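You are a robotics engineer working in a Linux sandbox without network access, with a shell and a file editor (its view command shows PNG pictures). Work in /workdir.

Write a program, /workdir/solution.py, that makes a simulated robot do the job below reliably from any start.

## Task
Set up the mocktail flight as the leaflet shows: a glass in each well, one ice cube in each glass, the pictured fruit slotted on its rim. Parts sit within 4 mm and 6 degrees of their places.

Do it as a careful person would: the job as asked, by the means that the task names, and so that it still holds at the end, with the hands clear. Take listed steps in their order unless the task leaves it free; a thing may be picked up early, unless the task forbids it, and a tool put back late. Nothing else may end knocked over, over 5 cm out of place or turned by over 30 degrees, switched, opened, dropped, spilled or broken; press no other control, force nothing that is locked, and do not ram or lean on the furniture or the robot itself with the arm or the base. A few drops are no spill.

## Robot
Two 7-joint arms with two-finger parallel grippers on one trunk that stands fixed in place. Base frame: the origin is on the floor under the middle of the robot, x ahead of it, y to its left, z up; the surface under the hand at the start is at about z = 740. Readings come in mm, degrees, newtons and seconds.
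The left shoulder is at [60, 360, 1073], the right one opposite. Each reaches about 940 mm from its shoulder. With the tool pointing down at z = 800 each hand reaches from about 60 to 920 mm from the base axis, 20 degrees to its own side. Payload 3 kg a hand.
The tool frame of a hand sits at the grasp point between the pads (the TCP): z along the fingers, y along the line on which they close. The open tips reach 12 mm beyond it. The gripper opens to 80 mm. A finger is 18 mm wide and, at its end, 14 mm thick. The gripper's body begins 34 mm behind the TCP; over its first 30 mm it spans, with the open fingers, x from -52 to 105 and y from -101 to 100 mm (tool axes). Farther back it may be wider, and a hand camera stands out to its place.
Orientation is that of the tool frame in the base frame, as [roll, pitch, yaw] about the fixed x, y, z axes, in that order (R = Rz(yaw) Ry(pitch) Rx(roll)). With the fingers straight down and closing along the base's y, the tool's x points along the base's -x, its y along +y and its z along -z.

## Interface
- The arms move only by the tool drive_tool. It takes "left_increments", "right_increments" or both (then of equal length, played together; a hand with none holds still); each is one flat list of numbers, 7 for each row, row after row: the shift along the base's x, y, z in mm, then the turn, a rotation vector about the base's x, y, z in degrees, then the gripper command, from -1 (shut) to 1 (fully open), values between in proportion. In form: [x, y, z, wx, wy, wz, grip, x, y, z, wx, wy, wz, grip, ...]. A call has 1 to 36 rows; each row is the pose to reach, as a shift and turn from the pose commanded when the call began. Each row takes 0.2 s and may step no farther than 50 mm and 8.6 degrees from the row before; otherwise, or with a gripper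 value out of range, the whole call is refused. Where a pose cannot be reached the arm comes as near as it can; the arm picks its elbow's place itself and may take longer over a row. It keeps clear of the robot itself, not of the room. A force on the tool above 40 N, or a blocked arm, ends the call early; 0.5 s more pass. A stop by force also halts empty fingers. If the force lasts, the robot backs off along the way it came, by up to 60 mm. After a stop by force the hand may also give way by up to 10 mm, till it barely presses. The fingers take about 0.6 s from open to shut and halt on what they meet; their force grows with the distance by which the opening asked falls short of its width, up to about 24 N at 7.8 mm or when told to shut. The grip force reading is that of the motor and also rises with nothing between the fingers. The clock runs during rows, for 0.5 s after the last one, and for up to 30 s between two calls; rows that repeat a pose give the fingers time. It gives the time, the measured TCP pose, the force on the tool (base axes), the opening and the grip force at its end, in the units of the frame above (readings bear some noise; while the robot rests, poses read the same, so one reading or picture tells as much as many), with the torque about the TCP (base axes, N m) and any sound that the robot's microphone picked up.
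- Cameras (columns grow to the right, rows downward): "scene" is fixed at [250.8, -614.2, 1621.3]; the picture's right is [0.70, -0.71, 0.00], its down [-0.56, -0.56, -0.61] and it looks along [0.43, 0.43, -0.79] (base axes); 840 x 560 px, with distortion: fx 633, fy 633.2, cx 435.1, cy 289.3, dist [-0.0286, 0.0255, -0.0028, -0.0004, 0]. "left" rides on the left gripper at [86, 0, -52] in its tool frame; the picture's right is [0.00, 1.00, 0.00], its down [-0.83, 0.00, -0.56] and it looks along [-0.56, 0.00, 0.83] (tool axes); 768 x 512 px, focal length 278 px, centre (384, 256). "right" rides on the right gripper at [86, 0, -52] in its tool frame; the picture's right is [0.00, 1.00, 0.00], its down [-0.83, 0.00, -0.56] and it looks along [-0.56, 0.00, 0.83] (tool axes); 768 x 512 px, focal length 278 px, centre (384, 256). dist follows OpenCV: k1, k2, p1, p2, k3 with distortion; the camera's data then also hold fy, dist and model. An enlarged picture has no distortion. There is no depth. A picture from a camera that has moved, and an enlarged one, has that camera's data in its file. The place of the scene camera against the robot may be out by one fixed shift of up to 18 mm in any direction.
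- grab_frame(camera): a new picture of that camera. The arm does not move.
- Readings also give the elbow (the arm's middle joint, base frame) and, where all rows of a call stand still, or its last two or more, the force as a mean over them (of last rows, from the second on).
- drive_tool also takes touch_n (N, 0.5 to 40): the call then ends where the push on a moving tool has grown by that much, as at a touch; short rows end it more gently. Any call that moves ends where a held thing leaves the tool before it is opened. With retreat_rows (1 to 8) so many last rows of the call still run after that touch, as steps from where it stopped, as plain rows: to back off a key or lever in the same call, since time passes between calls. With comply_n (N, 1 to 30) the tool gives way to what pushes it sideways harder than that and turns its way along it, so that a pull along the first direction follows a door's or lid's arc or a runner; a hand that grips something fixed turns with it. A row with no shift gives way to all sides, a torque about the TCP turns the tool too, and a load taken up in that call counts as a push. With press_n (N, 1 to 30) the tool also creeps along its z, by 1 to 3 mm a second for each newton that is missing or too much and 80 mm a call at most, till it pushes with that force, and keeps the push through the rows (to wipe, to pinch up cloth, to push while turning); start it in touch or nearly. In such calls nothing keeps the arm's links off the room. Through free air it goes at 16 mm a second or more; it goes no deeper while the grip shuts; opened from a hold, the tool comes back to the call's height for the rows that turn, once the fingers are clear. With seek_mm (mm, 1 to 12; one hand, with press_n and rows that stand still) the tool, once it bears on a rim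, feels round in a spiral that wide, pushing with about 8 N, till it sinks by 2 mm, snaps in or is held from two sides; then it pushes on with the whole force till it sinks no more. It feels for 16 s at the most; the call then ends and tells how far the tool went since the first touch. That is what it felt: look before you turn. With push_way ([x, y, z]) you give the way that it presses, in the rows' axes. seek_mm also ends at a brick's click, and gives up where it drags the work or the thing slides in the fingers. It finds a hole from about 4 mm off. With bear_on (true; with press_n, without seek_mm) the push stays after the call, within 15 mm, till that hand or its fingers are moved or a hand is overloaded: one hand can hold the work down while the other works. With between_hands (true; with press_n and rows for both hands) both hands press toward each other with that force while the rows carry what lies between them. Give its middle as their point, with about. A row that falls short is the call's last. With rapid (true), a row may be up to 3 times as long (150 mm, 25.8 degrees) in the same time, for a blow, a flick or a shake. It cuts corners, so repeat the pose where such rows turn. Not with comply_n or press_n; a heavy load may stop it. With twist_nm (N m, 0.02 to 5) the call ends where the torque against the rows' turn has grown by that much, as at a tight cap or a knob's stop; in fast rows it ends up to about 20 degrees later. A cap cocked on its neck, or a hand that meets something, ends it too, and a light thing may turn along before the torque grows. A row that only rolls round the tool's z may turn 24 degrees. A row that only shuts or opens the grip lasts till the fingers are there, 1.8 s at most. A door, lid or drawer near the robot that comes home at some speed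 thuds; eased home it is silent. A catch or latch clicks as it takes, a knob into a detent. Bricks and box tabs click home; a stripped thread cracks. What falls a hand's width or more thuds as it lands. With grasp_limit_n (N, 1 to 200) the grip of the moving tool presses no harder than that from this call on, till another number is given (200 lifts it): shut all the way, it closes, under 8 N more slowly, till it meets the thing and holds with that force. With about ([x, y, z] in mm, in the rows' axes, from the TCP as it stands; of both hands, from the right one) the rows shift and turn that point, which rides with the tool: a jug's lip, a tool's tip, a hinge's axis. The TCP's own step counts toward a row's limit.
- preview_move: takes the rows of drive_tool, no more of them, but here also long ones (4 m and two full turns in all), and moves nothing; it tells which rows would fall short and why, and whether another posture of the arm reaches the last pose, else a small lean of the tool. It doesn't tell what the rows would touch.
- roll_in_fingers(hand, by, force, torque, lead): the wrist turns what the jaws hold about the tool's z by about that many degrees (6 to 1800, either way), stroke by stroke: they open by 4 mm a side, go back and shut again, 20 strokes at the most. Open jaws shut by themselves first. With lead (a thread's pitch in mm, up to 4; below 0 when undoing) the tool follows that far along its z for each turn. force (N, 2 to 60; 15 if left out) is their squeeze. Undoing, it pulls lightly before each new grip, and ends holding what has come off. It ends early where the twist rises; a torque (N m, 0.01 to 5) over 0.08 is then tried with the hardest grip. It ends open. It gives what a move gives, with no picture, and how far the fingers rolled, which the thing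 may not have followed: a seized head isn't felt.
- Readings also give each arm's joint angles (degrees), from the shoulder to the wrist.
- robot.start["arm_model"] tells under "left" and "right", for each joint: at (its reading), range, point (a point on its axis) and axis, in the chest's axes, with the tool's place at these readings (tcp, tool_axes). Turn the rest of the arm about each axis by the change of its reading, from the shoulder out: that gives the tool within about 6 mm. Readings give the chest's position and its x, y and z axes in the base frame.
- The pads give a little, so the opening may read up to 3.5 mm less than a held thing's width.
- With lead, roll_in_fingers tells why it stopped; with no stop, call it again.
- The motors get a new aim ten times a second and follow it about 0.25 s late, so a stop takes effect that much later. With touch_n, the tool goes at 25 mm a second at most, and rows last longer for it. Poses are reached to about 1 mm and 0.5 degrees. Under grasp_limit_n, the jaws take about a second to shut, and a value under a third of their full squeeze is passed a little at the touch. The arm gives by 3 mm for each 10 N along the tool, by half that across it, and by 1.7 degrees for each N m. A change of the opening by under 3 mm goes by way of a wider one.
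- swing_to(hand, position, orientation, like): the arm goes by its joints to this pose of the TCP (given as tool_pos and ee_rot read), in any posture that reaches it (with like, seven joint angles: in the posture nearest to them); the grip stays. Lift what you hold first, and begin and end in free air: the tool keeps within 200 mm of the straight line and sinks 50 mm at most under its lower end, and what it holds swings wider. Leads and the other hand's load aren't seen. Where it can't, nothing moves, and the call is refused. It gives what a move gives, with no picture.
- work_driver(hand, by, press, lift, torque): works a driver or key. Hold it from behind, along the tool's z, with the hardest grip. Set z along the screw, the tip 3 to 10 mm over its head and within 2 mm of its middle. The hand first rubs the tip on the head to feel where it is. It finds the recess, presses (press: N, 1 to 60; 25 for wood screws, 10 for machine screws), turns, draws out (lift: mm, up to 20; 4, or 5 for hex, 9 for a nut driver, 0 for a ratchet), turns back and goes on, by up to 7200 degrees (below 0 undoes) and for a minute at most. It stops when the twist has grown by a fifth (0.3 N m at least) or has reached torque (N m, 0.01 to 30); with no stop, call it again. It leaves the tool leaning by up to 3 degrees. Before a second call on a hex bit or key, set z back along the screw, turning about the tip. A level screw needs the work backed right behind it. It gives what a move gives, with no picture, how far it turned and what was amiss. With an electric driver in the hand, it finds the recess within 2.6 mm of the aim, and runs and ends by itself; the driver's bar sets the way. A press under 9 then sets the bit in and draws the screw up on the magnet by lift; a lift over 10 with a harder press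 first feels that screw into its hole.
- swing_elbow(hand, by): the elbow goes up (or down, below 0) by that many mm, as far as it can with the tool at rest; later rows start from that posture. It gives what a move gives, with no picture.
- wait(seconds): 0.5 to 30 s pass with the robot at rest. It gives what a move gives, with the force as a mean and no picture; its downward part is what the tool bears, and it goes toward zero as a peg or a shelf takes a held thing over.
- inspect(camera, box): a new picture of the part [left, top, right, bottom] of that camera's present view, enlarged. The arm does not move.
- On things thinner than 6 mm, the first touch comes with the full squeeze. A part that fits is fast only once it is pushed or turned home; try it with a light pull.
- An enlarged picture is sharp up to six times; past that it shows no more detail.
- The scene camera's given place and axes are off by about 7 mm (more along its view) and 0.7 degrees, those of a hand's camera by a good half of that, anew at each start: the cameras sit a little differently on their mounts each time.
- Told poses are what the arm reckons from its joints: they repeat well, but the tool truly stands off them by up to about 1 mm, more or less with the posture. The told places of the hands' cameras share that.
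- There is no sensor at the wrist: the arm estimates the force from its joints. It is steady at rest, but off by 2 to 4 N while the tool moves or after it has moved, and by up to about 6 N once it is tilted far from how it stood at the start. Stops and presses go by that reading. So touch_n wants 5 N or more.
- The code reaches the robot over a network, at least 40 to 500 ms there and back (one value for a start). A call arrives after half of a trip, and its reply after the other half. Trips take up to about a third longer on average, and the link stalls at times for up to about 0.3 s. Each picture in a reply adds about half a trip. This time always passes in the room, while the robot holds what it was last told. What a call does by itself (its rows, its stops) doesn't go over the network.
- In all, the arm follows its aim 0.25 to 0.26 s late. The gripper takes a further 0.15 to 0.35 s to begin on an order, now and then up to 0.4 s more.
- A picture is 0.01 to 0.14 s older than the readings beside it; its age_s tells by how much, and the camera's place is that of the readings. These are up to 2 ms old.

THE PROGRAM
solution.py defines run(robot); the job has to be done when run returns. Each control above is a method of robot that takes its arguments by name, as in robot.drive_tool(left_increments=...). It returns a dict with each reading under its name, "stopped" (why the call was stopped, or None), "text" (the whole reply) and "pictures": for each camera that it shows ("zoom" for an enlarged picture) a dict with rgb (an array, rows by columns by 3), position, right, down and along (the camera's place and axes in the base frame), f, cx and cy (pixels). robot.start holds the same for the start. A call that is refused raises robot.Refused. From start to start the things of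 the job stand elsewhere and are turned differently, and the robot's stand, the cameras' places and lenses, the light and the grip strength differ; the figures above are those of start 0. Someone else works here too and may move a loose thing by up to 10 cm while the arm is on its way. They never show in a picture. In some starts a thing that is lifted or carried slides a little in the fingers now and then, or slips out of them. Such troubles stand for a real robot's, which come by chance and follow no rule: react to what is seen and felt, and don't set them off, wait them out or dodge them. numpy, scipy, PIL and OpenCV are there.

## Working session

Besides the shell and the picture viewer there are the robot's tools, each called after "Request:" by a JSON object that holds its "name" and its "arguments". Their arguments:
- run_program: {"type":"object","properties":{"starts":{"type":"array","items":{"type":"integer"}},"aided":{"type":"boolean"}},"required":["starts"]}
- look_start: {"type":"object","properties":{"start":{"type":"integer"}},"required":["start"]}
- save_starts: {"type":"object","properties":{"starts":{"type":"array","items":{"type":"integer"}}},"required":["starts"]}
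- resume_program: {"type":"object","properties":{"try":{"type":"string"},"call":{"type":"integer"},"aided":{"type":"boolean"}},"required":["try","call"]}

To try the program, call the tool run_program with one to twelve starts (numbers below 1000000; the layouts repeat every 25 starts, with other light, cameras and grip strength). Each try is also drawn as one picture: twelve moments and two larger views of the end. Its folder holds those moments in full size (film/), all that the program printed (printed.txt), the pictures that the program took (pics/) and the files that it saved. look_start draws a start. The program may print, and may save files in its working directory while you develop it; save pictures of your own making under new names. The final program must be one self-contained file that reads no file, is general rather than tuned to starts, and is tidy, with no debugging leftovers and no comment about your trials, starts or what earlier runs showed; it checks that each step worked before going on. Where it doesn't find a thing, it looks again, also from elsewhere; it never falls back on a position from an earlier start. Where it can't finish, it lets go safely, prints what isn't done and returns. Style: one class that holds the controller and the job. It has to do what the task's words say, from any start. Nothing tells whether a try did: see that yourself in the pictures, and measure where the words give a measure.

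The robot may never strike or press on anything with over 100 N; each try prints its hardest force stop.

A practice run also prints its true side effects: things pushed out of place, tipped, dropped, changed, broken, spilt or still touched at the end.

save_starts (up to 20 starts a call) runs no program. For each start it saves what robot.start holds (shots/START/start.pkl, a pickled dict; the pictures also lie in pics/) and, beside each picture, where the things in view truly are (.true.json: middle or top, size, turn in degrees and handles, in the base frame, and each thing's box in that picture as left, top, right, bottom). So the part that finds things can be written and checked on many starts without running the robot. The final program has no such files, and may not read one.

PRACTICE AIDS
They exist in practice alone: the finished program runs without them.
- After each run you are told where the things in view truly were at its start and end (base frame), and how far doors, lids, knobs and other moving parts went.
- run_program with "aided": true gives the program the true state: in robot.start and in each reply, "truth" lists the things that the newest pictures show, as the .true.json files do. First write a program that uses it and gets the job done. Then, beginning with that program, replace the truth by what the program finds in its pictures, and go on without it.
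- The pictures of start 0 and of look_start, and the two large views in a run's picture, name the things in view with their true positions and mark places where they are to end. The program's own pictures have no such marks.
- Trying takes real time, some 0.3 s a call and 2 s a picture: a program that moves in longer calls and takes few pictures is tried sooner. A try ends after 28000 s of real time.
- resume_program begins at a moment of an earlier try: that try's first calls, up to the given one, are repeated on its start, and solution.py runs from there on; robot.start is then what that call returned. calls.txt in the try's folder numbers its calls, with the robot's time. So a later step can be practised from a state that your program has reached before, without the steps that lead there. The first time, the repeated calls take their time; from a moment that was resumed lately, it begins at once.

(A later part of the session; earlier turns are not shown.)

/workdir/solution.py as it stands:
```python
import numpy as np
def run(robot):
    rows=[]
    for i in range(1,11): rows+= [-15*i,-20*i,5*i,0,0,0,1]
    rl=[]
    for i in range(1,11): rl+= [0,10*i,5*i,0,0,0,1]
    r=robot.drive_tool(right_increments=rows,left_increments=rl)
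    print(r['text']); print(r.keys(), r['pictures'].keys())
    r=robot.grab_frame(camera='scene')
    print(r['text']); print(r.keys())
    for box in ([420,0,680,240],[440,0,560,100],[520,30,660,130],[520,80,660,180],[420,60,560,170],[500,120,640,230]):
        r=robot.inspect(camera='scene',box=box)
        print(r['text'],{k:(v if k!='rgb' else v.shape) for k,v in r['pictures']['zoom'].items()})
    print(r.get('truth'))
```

View /workdir/runs/003_start0/film.png

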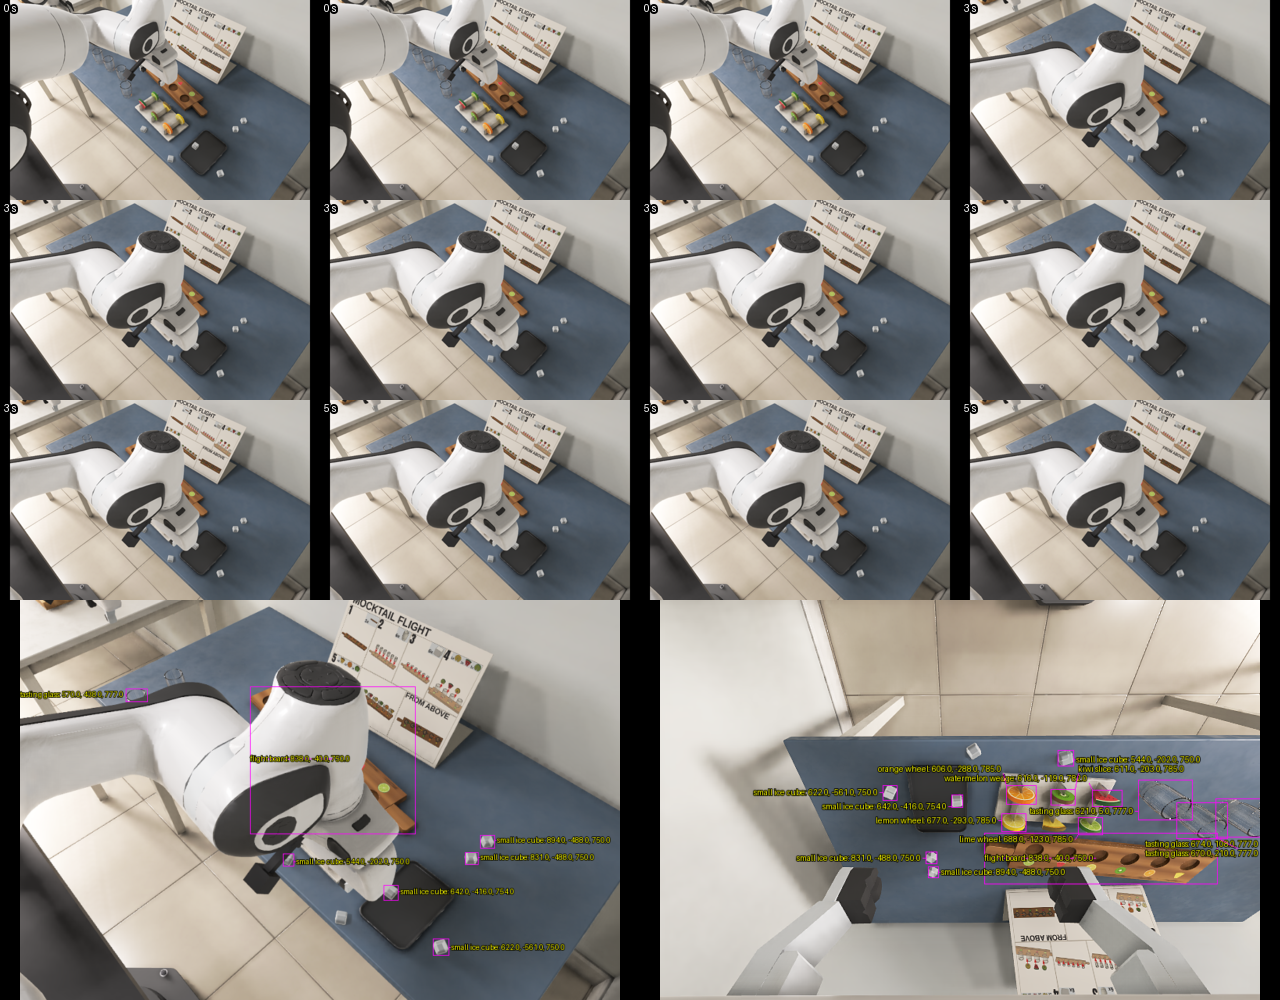

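View /workdir/runs/003_start0/pics/003_zoom.png

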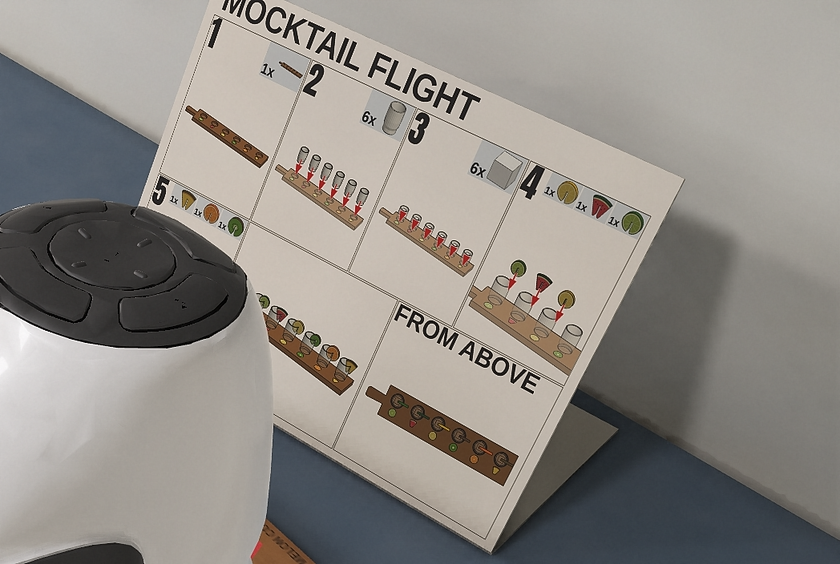

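View /workdir/runs/003_start0/pics/006_zoom.png

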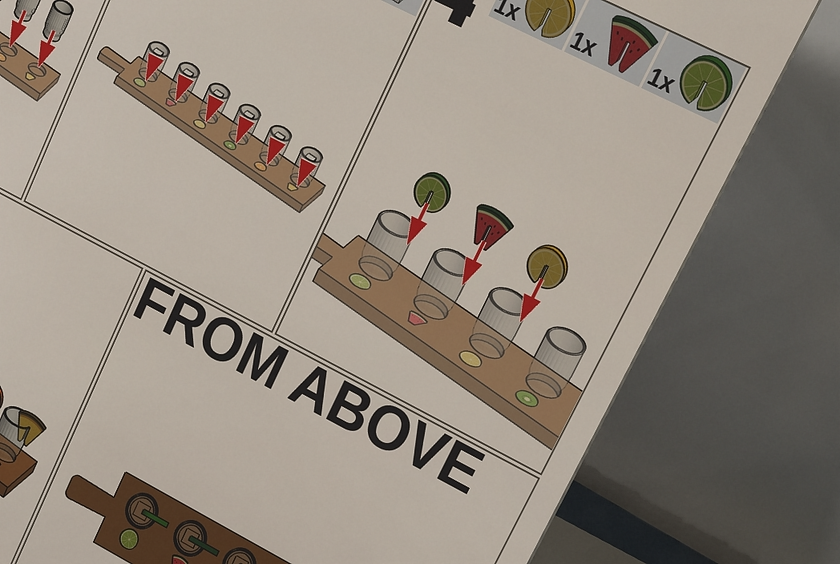

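View /workdir/runs/003_start0/pics/008_zoom.png

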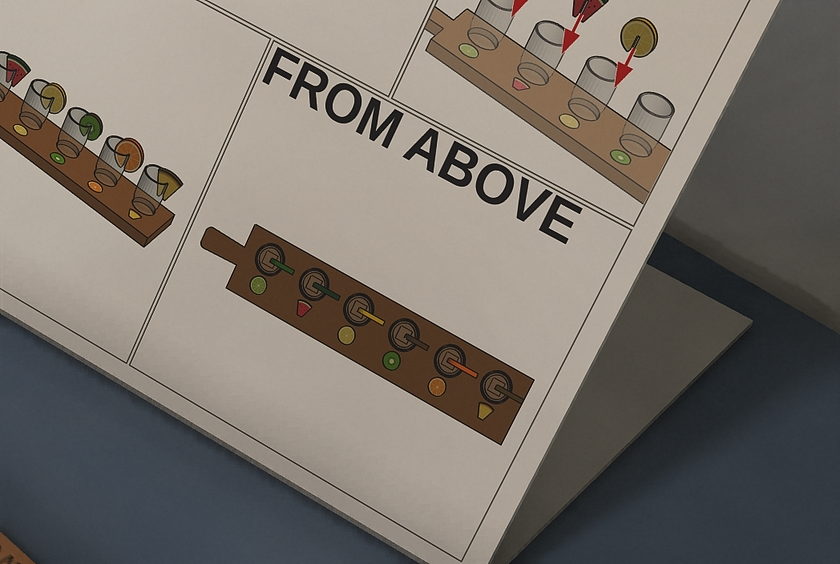

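```bash
cd /workdir; mkdir -p dev tmp; cat > dev/mont.py <<'E'
import sys
from PIL import Image
def mont(files,out,cols=3,w=640):
    ims=[Image.open(f).convert('RGB') if isinstance(f,str) else Image.fromarray(f) for f in files]
    h=int(w*ims[0].height/ims[0].width)
    rows=(len(ims)+cols-1)//cols
    M=Image.new('RGB',(cols*w,rows*h))
    for i,m in enumerate(ims): M.paste(m.resize((w,h),Image.LANCZOS),((i%cols)*w,(i//cols)*h))
    M.save(out)
if __name__=='__main__':
    mont(sys.argv[4:],sys.argv[1],int(sys.argv[2]),int(sys.argv[3]))
E
python3 dev/mont.py tmp/a.png 3 640 shots/{2,3,4,5,6,7}/pics/000_scene.png; python3 dev/mont.py tmp/b.png 3 640 shots/{8,9,10,11,12,13,14}/pics/000_scene.png
python3 - <<'E'
import json,pickle
for s in range(15):
    T={}
    for c in ('scene','left','right'):
        for t in json.load(open(f'shots/{s}/pics/000_{c}.true.json'))['things']:
            T[tuple(t['centre'])]=t
    d=pickle.load(open(f'shots/{s}/start.pkl','rb'))
    print(s,len(T),d['chest position'],d['pictures']['scene']['position'],d['pictures']['left']['f'],d['left_tool_pos'],d['right_tool_pos'])
    for n in ('board','glass','cube','wheel','wedge','slice'):
        print('   ',n,[(t['name'][:4] if n[0] in 'ws' else '',*map(int,t['centre']),int(t['yaw'])) for t in T.values() if n in t['name']]) if s<3 or n=='board' else 0
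E
```

```text
0 16 [-0.0, -0.1, 1073.2] [ 250.8 -614.2 1621.3] 277.8 [567.5, 329.2, 1013.7] [606.1, -206.9, 1046.0]
    board [('', 838, -40, 750, 82)]
    glass [('', 663, 301, 777, -66), ('', 674, 108, 777, 98), ('', 570, 438, 777, -34), ('', 670, 210, 777, 64), ('', 621, 5, 777, -15)]
    cube [('', 894, -488, 750, 145), ('', 831, -488, 750, 46), ('', 544, -202, 750, 111), ('', 642, -416, 754, 94), ('', 622, -561, 750, -29)]
    wheel [('lime', 688, -123, 785, -94), ('lemo', 677, -293, 785, -94), ('oran', 606, -288, 785, -94)]
    wedge [('wate', 616, -119, 782, -94)]
    slice [('kiwi', 611, -203, 785, -94)]
1 16 [-0.1, -0.0, 1072.9] [ 215.4 -765.6 1505.9] 277.8 [637.1, 252.6, 1083.9] [592.3, -264.7, 1047.4]
    board [('', 848, 88, 750, -99)]
    glass [('', 548, 75, 777, 140), ('', 632, 0, 777, -87), ('', 594, 441, 777, -81), ('', 690, 147, 777, 42), ('', 685, 257, 777, -161)]
    cube [('', 783, -521, 750, -63), ('', 544, -261, 750, -115), ('', 629, -587, 750, -98), ('', 746, -366, 750, 139), ('', 749, -314, 750, 45)]
    wheel [('lime', 672, -155, 785, -88), ('lemo', 679, -325, 785, -88), ('oran', 607, -328, 785, -88)]
    wedge [('wate', 600, -158, 782, -88)]
    slice [('kiwi', 604, -243, 785, -88)]
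2 16 [0.0, -0.1, 1072.9] [ 387.3  256.1 1867.4] 277.8 [547.1, 227.5, 1025.6] [577.9, -301.5, 1070.7]
    board [('', 809, 46, 750, -92)]
    glass [('', 679, 63, 777, -172), ('', 608, 163, 777, 14), ('', 563, 359, 777, 108), ('', 826, 470, 777, -162), ('', 590, 250, 777, -156)]
    cube [('', 859, -440, 750, 107), ('', 582, -488, 750, 92), ('', 690, -530, 750, 58), ('', 582, -398, 754, 49), ('', 528, -302, 750, 109)]
    wheel [('lime', 663, -45, 785, -95), ('lemo', 650, -215, 785, -95), ('oran', 578, -209, 785, -95)]
    wedge [('wate', 591, -39, 782, -95)]
    slice [('kiwi', 585, -124, 785, -95)]
3 16 [0.1, 0.0, 1072.9] [ 173.3 -454.4 1754.7] 277.8 [425.1, 317.4, 1039.6] [421.4, -573.5, 1082.2]
    board [('', 870, 144, 750, -83)]
4 16 [0.1, 0.1, 1072.9] [ 199.1 -711.6 1478.4] 277.8 [487.0, 176.1, 1057.4] [531.6, -200.8, 1023.7]
    board [('', 866, -115, 750, 85)]
5 16 [0.1, -0.1, 1073.0] [ 293.9  759.7 1398.5] 277.8 [624.9, 189.4, 1079.5] [578.3, -240.4, 991.1]
    board [('', 800, -12, 750, -90)]
6 16 [0.1, -0.0, 1073.2] [ 376.8  702.7 1976.3] 277.8 [510.1, 268.1, 1043.5] [560.7, -247.6, 992.9]
    board [('', 838, -46, 750, 91)]
7 16 [-0.1, -0.1, 1073.2] [  99.9 -645.  1407.5] 277.8 [508.6, 232.0, 1018.1] [504.0, -210.2, 1014.1]
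    board [('', 863, 9, 750, -97)]
8 16 [0.1, 0.1, 1073.1] [ 498.1 -835.1 1459.9] 277.8 [622.5, 257.2, 990.4] [516.4, -198.5, 1081.7]
    board [('', 841, -23, 750, 101)]
9 16 [-0.1, 0.0, 1072.9] [ 445.2  -45.1 1960.1] 277.8 [538.3, 228.8, 1042.6] [479.3, -200.0, 1054.5]
    board [('', 847, 96, 750, -81)]
10 16 [-0.0, -0.1, 1073.2] [ 530.5 -685.6 1515.8] 277.8 [495.4, 284.6, 1077.9] [666.2, -135.3, 1055.4]
    board [('', 894, 150, 750, -89)]
11 16 [-0.2, 0.0, 1072.9] [ 295.2 -785.3 1500.3] 277.8 [594.6, 232.9, 1051.5] [513.5, -219.0, 1073.4]
    board [('', 840, -9, 750, -82)]
12 16 [-0.0, 0.0, 1073.1] [ 264.2 -847.4 1539.5] 277.8 [633.6, 229.3, 1055.7] [517.0, -266.7, 1074.0]
    board [('', 846, 17, 750, -86)]
13 16 [-0.2, 0.1, 1073.1] [ 251.7 -724.3 1487.2] 277.8 [614.0, 214.5, 983.7] [592.1, -219.3, 1030.1]
    board [('', 869, -9, 750, -89)]
14 16 [-0.0, 0.0, 1072.9] [ 300.1 -889.6 1427. ] 277.8 [493.3, 206.2, 1024.9] [625.2, -228.9, 1002.4]
    board [('', 833, -67, 750, -90)]
```

View /workdir/tmp/a.png

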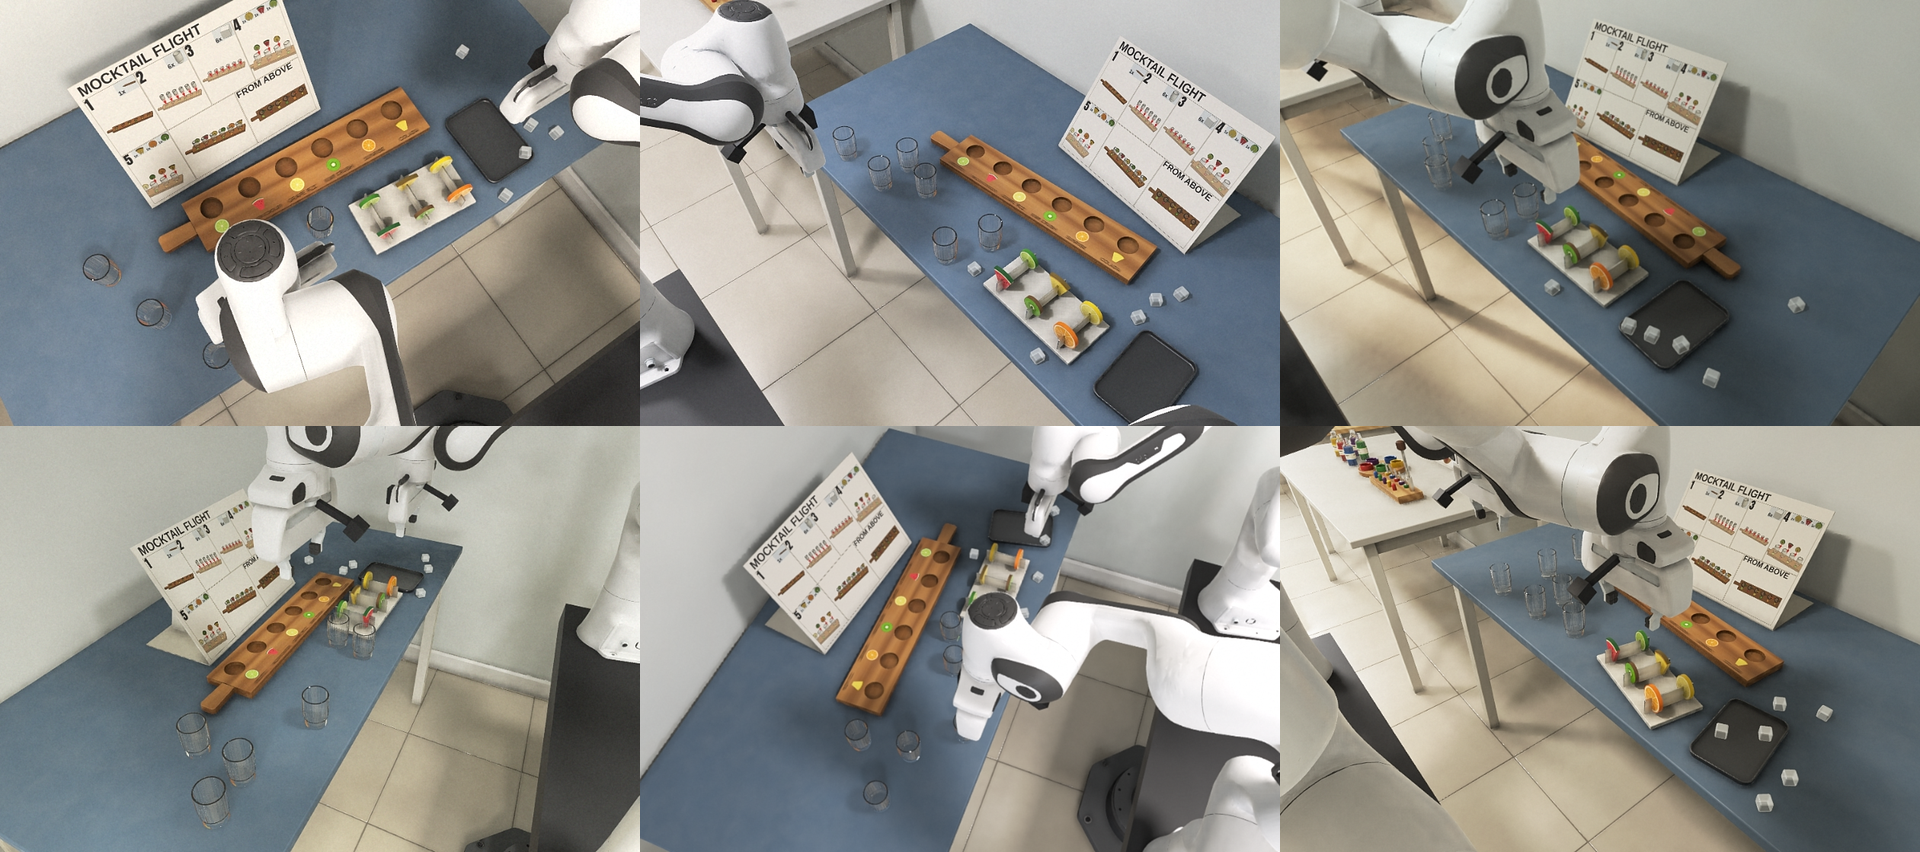

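View /workdir/tmp/b.png

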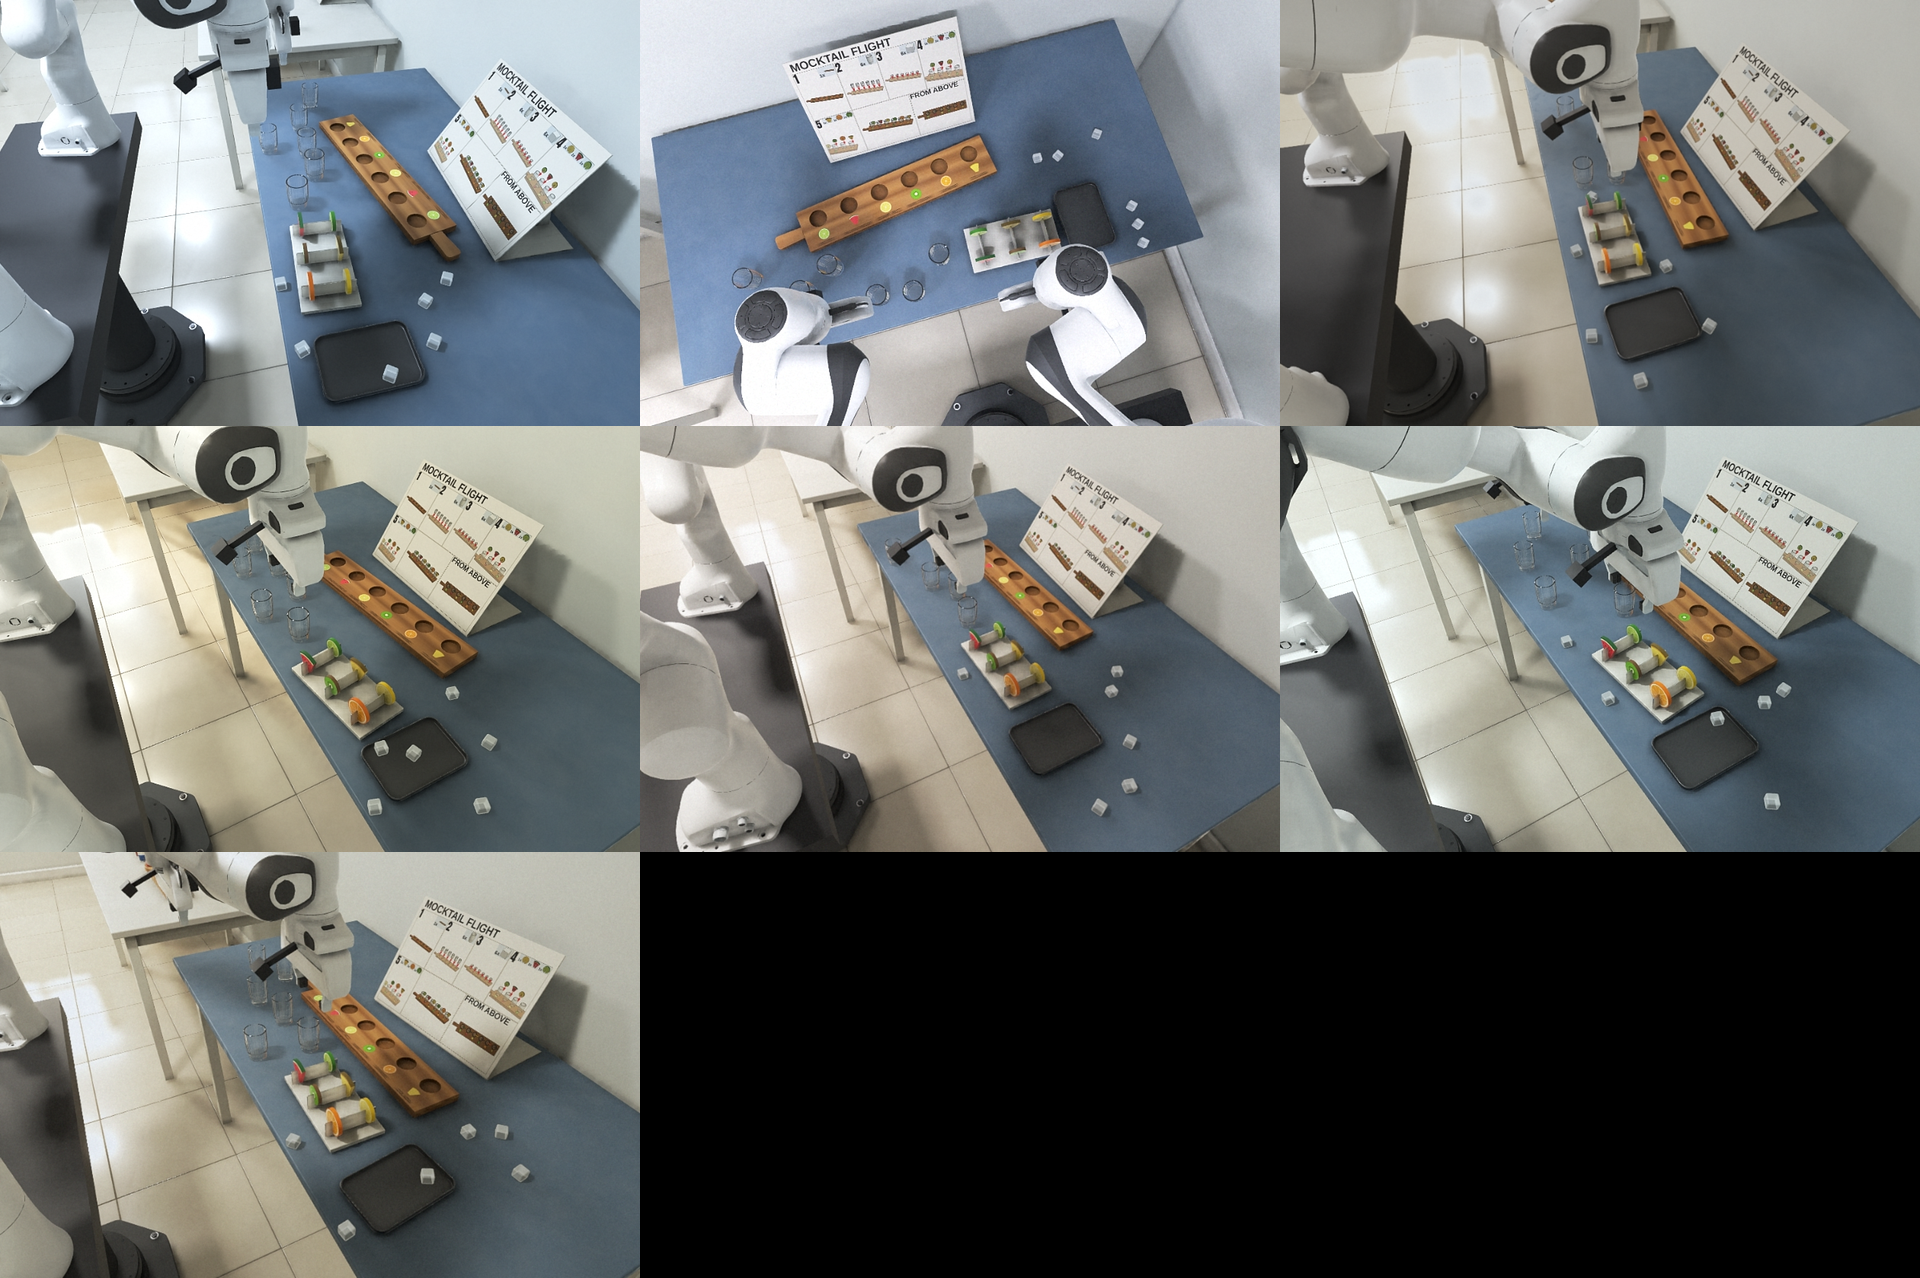

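```bash
cd /workdir; cat > dev/truth.py <<'E'
import json,pickle
def truth(s):
    T={}
    for c in ('scene','left','right'):
        for t in json.load(open(f'/workdir/shots/{s}/pics/000_{c}.true.json'))['things']:
            T[tuple(t['centre'])]=t
    return list(T.values())
def start(s): return pickle.load(open(f'/workdir/shots/{s}/start.pkl','rb'))
E
python3 - <<'E'
import sys; sys.path.insert(0,'dev')
from truth import *
for s in range(15):
    T=truth(s)
    print(s,'G',[tuple(map(int,t['centre'][:2])) for t in T if 'glass' in t['name']],'kiwi',[(*map(int,t['centre'][:2]),t['yaw']) for t in T if 'kiwi' in t['name']])
    print('   C',[(*map(int,t['centre']),t['tilt']) for t in T if 'cube' in t['name']])
E
python3 dev/mont.py tmp/a.png 2 768 shots/10/pics/000_{right,left}.png shots/{3,5}/pics/000_right.png
```

```text
0 G [(663, 301), (674, 108), (570, 438), (670, 210), (621, 5)] kiwi [(611, -203, -94.0)]
   C [(894, -488, 750, 0), (831, -488, 750, 0), (544, -202, 750, 0), (642, -416, 754, 0), (622, -561, 750, 0)]
1 G [(548, 75), (632, 0), (594, 441), (690, 147), (685, 257)] kiwi [(604, -243, -88.0)]
   C [(783, -521, 750, 0), (544, -261, 750, 0), (629, -587, 750, 0), (746, -366, 750, 0), (749, -314, 750, 0)]
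2 G [(679, 63), (608, 163), (563, 359), (826, 470), (590, 250)] kiwi [(585, -124, -95.0)]
   C [(859, -440, 750, 0), (582, -488, 750, 0), (690, -530, 750, 0), (582, -398, 754, 0), (528, -302, 750, 0)]
3 G [(721, 409), (636, 403), (614, 138), (701, 314), (709, 102)] kiwi [(649, -90, -90.0)]
   C [(636, 70, 750, 0), (587, -373, 750, 0), (593, -160, 750, 0), (803, -234, 750, 0), (912, -258, 750, 0)]
4 G [(662, 18), (698, 442), (734, 270), (579, 17), (623, 337)] kiwi [(626, -175, -91.0)]
   C [(618, -524, 750, 0), (559, -192, 750, 0), (630, -450, 754, 0), (596, -360, 754, 0), (854, -545, 750, 0)]
5 G [(756, 378), (647, 391), (641, 476), (591, 217), (663, -40)] kiwi [(618, -207, -91.0)]
   C [(569, -508, 750, 0), (599, -579, 750, 0), (793, -429, 750, 0), (547, -352, 750, 0), (934, -394, 750, 0)]
6 G [(671, 318), (788, 334), (573, 231), (659, 78), (704, -11)] kiwi [(613, -193, -89.0)]
   C [(551, -138, 750, 0), (641, -468, 754, 0), (745, -281, 750, 0), (574, -397, 754, 0), (582, -521, 750, 0)]
7 G [(677, 229), (586, 388), (870, 402), (732, 379), (617, 102)] kiwi [(586, -132, -104.0)]
   C [(816, -439, 750, 0), (558, -479, 750, 0), (631, -479, 750, 0), (681, -395, 754, 0), (772, -367, 750, 0)]
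8 G [(663, 32), (560, 181), (665, 273), (601, -67), (663, 136)] kiwi [(583, -268, -94.0)]
   C [(540, -462, 750, 0), (796, -414, 750, 0), (679, -544, 754, 0), (778, -502, 750, 0), (523, -308, 750, 0)]
9 G [(593, 166), (699, 267), (654, 346), (578, 77), (650, -7)] kiwi [(605, -201, -92.0)]
   C [(866, -518, 750, 0), (644, -538, 750, 0), (540, -532, 750, 0), (844, -336, 750, 0), (592, -537, 750, 0)]
10 G [(665, 420), (763, 204), (772, 635), (749, 116), (660, 122)] kiwi [(649, -90, -90.0)]
   C [(667, 58, 750, 0), (594, -106, 750, 0), (820, -361, 750, 0), (652, -432, 750, 0), (583, -322, 750, 0)]
11 G [(556, 66), (605, -42), (667, 231), (579, 273), (669, 105)] kiwi [(583, -251, -81.0)]
   C [(813, -369, 750, 0), (528, -506, 750, 0), (602, -413, 754, 0), (650, -452, 754, 0), (694, -595, 750, 0)]
12 G [(689, 202), (561, 293), (669, 37), (643, -84), (616, 114)] kiwi [(616, -277, -87.0)]
   C [(546, -254, 750, 0), (895, -421, 750, 0), (841, -464, 750, 0), (635, -675, 750, 0), (786, -590, 750, 0)]
13 G [(742, 25), (590, 156), (735, 242), (613, 341), (854, 364)] kiwi [(627, -188, -84.0)]
   C [(563, -2, 750, 0), (883, -380, 750, 0), (824, -382, 750, 0), (556, -201, 750, 0), (712, -364, 754, 0)]
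14 G [(570, -27), (662, 201), (683, 79), (693, -55), (782, 294)] kiwi [(610, -260, -92.0)]
   C [(705, -515, 754, 0), (902, -493, 750, 0), (529, -324, 750, 0), (526, -540, 750, 0), (844, -462, 750, 0)]
```

View /workdir/tmp/a.png

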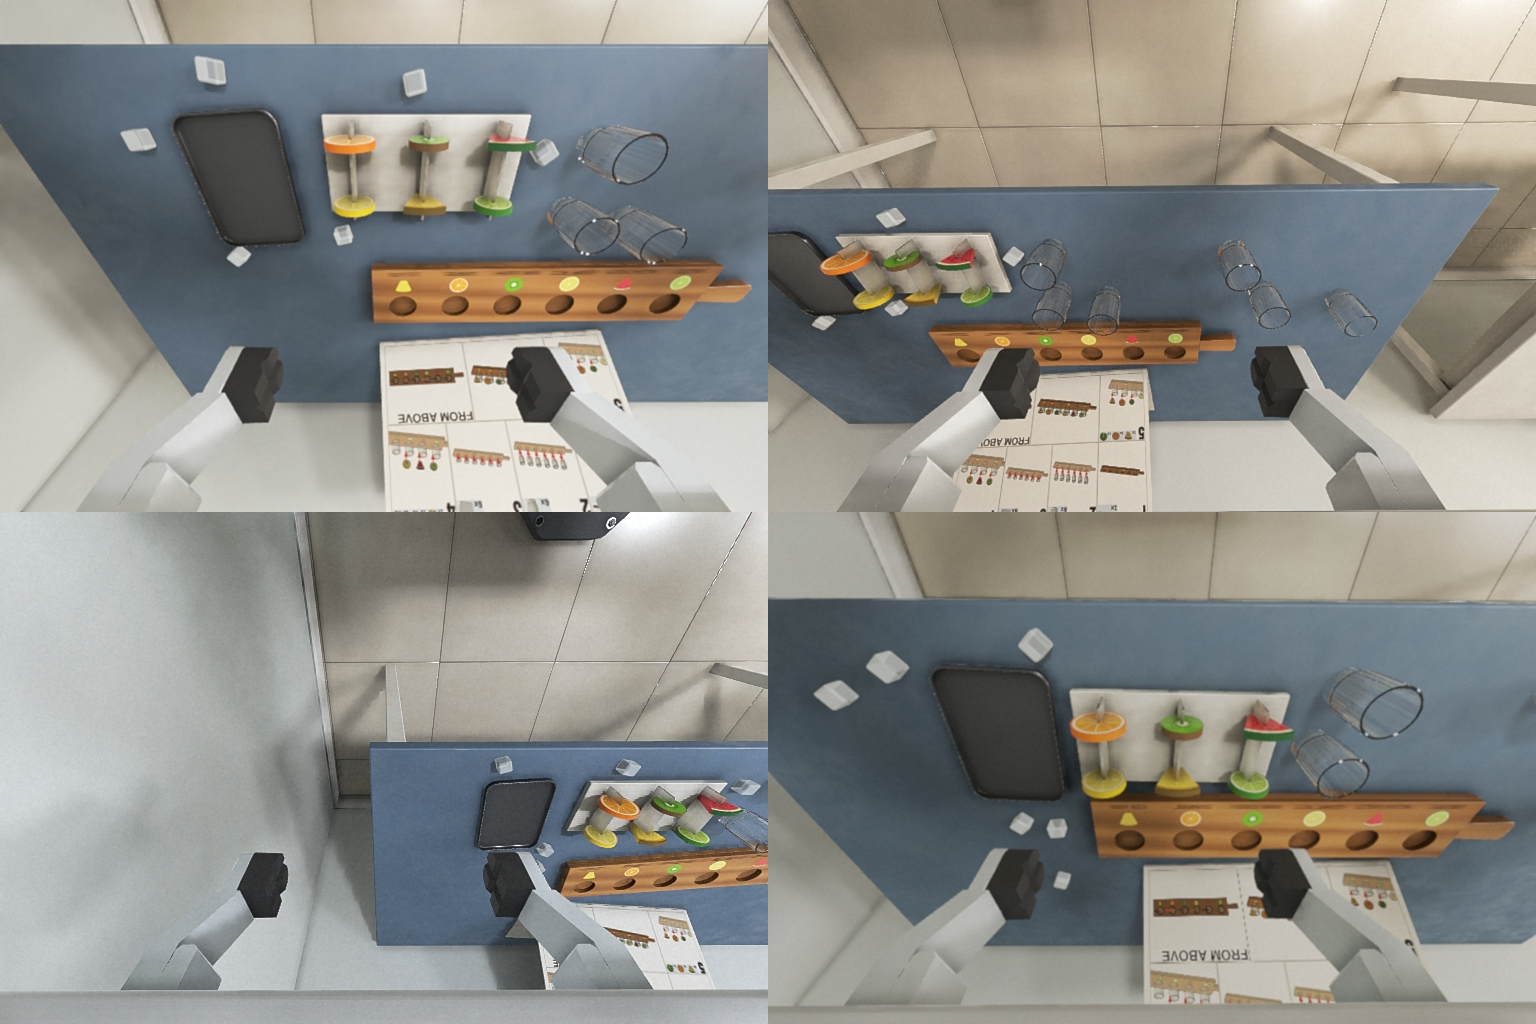

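```bash
cd /workdir; cat > dev/base.py <<'E'
import numpy as np, cv2, pickle
from scipy.spatial.transform import Rotation as Rot
def rz(a): return Rot.from_euler('z',a,degrees=True).as_matrix()
def ry(a): return Rot.from_euler('y',a,degrees=True).as_matrix()
def rx(a): return Rot.from_euler('x',a,degrees=True).as_matrix()
def ori(heading,tilt,spin=0): return rz(heading)@ry(-tilt)@rx(180)@rz(spin)
class B:
    def __init__(s,robot):
        s.r=robot; s.st=robot.start
        if 'left_tool_pos' not in s.st: s.st=robot.wait(seconds=0.5)
        s.g={h:(1 if s.st[h+'_grip_width']>75 else (-1 if s.st[h+'_grip_force']>3 else s.st[h+'_grip_width']/40-1)) for h in('left','right')}; s.n=0
    def pose(s,h): return np.array(s.st[h+'_tool_pos']),Rot.from_euler('xyz',s.st[h+'_ee_rot'],degrees=True).as_matrix()
    def rep(s,h,tag=''):
        t=s.st; extra=[l for l in t['text'].split('\n') if not l.startswith(('left','right','chest','time'))]
        print(tag,t['time_s'],h,t[h+'_tool_pos'],t[h+'_ee_rot'],'F',t[h+'_contact_force'],'w',t[h+'_grip_width'],t[h+'_grip_force'],'q',t[h+'_joint angles'],t['stopped'],extra)
    def move(s,h,p=None,R=None,w=None,step=30,hold=0,tag='',**kw):
        p0,R0=s.pose(h)
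        d=np.zeros(3) if p is None else np.array(p,float)-p0
        rv=np.zeros(3) if R is None else Rot.from_matrix(R@R0.T).as_rotvec(degrees=True)
        if w is not None: s.g[h]=w/40-1
        n=int(max(1,np.ceil(np.linalg.norm(d)/step),np.ceil(np.linalg.norm(rv)/7)))
        n=min(n,36-hold)
        rows=[]
        for i in list(range(1,n+1))+[n]*hold: rows+=[*(d*i/n),*(rv*i/n),s.g[h]]
        s.st=s.r.drive_tool(**{h+'_increments':[float(x) for x in rows]},**kw); s.rep(h,tag); return s.st
    def swing(s,h,p,R,like=None):
        kw={} if like is None else {'like':list(map(float,like))}
        s.st=s.r.swing_to(hand=h,position=list(map(float,p)),orientation=list(map(float,Rot.from_matrix(R).as_euler('xyz',degrees=True))),**kw); s.rep(h,'swing')
    def pic(s,h,box=None):
        r=s.r.grab_frame(camera=h) if box is None else s.r.inspect(camera=h,box=[int(b) for b in box])
        s.truth=r.get('truth'); return r['pictures'][h if box is None else 'zoom']
    def zoom(s,h,P,half=64):
        p,R=s.pose(h); c=p+R@[86,0,-52]; d=np.array(P)-c
        A=R@np.array([[0,1,0],[-.83,0,-.56],[-.56,0,.83]]).T; v=d@A
        u=np.clip(384+277.8*v[0]/v[2],half,768-half); w=np.clip(256+277.8*v[1]/v[2],half*2/3,512-half*2/3)
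        return s.pic(h,[u-half,w-half*2/3,u+half,w+half*2/3])
    def show(s,key=''):
        s.pic('scene')
        for t in s.truth:
            if any(k in t['name'] for k in key.split(',')): print('   T',t['name'],t['centre'],t['yaw'],t['tilt'],t['foot_top_z'])
E
cat > dev/e1.py <<'E'
def run(robot):
    b=B(robot); h='right'
    b.swing(h,[560,-200,950],ori(0,34),[10,0,0,130,0,90,-170])
    b.pic(h)
    b.move(h,[490,-195,800],ori(-4,70)); b.pic(h)
    for P in ([616,-119,782],[611,-203,785],[606,-288,785]): b.zoom(h,P,80)
    b.move(h,[560,-200,950],ori(0,34))
    b.move(h,[620,-205,860],ori(-4,34)); b.pic(h); b.zoom(h,[650,-205,780],240)
    b.move(h,[790,-120,860],ori(-8,34)); b.pic(h); b.zoom(h,[820,-130,760],140)
    b.move(h,[760,-215,880],ori(-4,-10)); b.pic(h)
    for P in ([688,-123,782],[682,-208,785],[677,-293,785]): b.zoom(h,P,70)
    b.move(h,[560,-300,1000],ori(0,34))
    h='left'
    b.swing(h,[500,330,950],ori(0,34),[10,0,0,130,0,90,-170]); b.pic(h)
    b.move(h,[440,438,800],ori(0,70)); b.pic(h); b.zoom(h,[570,438,777],120)
    b.move(h,[500,330,950],ori(0,34))
    b.move(h,[800,100,1000],ori(0,34)); b.pic(h)
E
cat dev/base.py dev/e1.py > solution.py
```

```text
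(no output)
```

Request:
{"name": "run_program", "arguments": {"starts": [0], "aided": true}}

```text
start 0: the program ran to its end; ended at 32 s after 28 calls; force stops 0; side effects: none; picture: runs/005_start0/film.png
truly, at the start (base frame, mm): flight board middle [838.0, -40.0, 750.0], turned 82.0 degrees; tasting glass middle [663.0, 301.0, 777.0], turned -66.0 degrees; small ice cube middle [894.0, -488.0, 750.0], turned 145.0 degrees; lime wheel middle [688.0, -123.0, 785.0], turned -94.0 degrees; tasting glass middle [674.0, 108.0, 777.0], turned 98.0 degrees; small ice cube middle [831.0, -488.0, 750.0], turned 46.0 degrees; watermelon wedge middle [616.0, -119.0, 782.0], turned -94.0 degrees; tasting glass middle [570.0, 438.0, 777.0], turned -34.0 degrees; small ice cube middle [544.0, -202.0, 750.0], turned 111.0 degrees; lemon wheel middle [677.0, -293.0, 785.0], turned -94.0 degrees; tasting glass middle [670.0, 210.0, 777.0], turned 64.0 degrees; small ice cube middle [642.0, -416.0, 754.0], turned 94.0 degrees; kiwi slice middle [611.0, -203.0, 785.0], turned -94.0 degrees; tasting glass middle [621.0, 5.0, 777.0], turned -15.0 degrees; small ice cube middle [622.0, -561.0, 750.0], turned -29.0 degrees; orange wheel middle [606.0, -288.0, 785.0], turned -94.0 degrees
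truly, at the end (base frame, mm): flight board middle [838.0, -40.0, 750.0], turned 82.0 degrees; tasting glass middle [663.0, 301.0, 777.0], turned -66.0 degrees; small ice cube middle [894.0, -488.0, 750.0], turned 145.0 degrees; lime wheel middle [688.0, -123.0, 785.0], turned -94.0 degrees; tasting glass middle [674.0, 108.0, 777.0], turned 98.0 degrees; small ice cube middle [831.0, -488.0, 750.0], turned 46.0 degrees; watermelon wedge middle [616.0, -119.0, 782.0], turned -94.0 degrees; tasting glass middle [570.0, 438.0, 777.0], turned -34.0 degrees; small ice cube middle [544.0, -202.0, 750.0], turned 111.0 degrees; lemon wheel middle [677.0, -293.0, 785.0], turned -94.0 degrees; tasting glass middle [670.0, 210.0, 777.0], turned 64.0 degrees; small ice cube middle [642.0, -416.0, 754.0], turned 94.0 degrees; kiwi slice middle [611.0, -203.0, 785.0], turned -94.0 degrees; tasting glass middle [621.0, 5.0, 777.0], turned -15.0 degrees; small ice cube middle [622.0, -561.0, 750.0], turned -29.0 degrees; orange wheel middle [606.0, -288.0, 785.0], turned -94.0 degrees
swing 3.4 right [560.0, -200.0, 949.9] [179.9, -34.2, 0.0] F [1.3, 1.7, 0.2] w 80.0 0.0 q [-36.2, 4.1, 47.4, 141.8, -80.3, 8.9, -92.3] None []
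 5.9 right [490.1, -195.2, 800.7] [-179.3, -69.8, -4.5] F [1.0, 3.0, 0.6] w 80.0 0.0 q [-20.8, 34.0, 44.6, 154.3, -152.0, 79.7, -21.5] None []
 9.3 right [559.8, -199.5, 948.8] [179.8, -33.7, 0.0] F [0.6, 1.2, -0.2] w 80.0 0.1 q [-34.9, 4.1, 46.2, 141.9, -78.6, 9.1, -93.7] None []
 11.0 right [620.1, -204.9, 860.5] [179.9, -34.1, -3.8] F [0.4, 0.8, -0.3] w 80.0 0.0 q [-29.2, 29.2, 41.3, 127.0, -104.2, 23.1, -75.6] None []
 13.8 right [789.6, -120.8, 860.6] [179.9, -34.1, -7.9] F [1.1, 1.7, 0.5] w 80.0 0.0 q [-13.3, 54.3, 40.6, 88.6, -85.4, 37.8, -98.8] None []
 16.5 right [759.4, -214.9, 880.0] [-179.7, 9.7, -3.8] F [0.5, -0.3, -0.9] w 80.0 0.0 q [-22.6, 63.1, 55.1, 70.8, -44.7, 78.3, -145.2] None []
 20.4 right [561.0, -299.1, 998.9] [179.8, -34.0, 0.0] F [1.1, 1.1, -0.5] w 80.0 0.2 q [-108.2, 20.8, 108.5, 146.8, -76.6, 17.7, -114.2] None []
swing 23.9 left [499.5, 329.8, 949.6] [179.9, -34.0, -0.2] F [0.4, 2.2, 0.5] w 80.0 0.0 q [74.0, -53.9, -81.7, 157.0, -104.8, 42.1, -108.1] None []
 26.2 left [466.0, 392.0, 863.8] [180.0, -54.7, 0.3] F [-0.6, 1.1, -1.6] w 80.0 0.1 q [57.3, -86.7, -115.4, 163.7, -163.7, 46.1, -112.4] None []
 28.4 left [500.1, 330.6, 949.8] [-179.9, -34.1, 0.0] F [-1.8, 0.6, -0.7] w 80.0 0.1 q [76.7, -76.6, -84.0, 158.6, -110.8, 62.5, -114.4] None []
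 31.8 left [799.9, 100.2, 999.8] [180.0, -34.0, 0.0] F [0.8, 1.4, -0.4] w 80.0 0.0 q [148.7, -76.6, -92.7, 87.5, -106.0, 69.9, -118.4] None []
```

```bash
cd /workdir; ls runs/005_start0/pics/*.png; cd runs/005_start0/pics; python3 /workdir/dev/mont.py /workdir/tmp/a.png 3 640 $(ls *.png | tail -n +4 | head -9);  python3 /workdir/dev/mont.py /workdir/tmp/b.png 3 640 $(ls *.png | tail -n +13)
```

```text
runs/005_start0/pics/000_left.png
runs/005_start0/pics/000_right.png
runs/005_start0/pics/000_scene.png
runs/005_start0/pics/002_right.png
runs/005_start0/pics/005_right.png
runs/005_start0/pics/006_zoom.png
runs/005_start0/pics/007_zoom.png
runs/005_start0/pics/008_zoom.png
runs/005_start0/pics/012_right.png
runs/005_start0/pics/013_zoom.png
runs/005_start0/pics/015_right.png
runs/005_start0/pics/016_zoom.png
runs/005_start0/pics/019_right.png
runs/005_start0/pics/020_zoom.png
runs/005_start0/pics/021_zoom.png
runs/005_start0/pics/022_zoom.png
runs/005_start0/pics/026_left.png
runs/005_start0/pics/028_left.png
runs/005_start0/pics/029_zoom.png
runs/005_start0/pics/033_left.png
```

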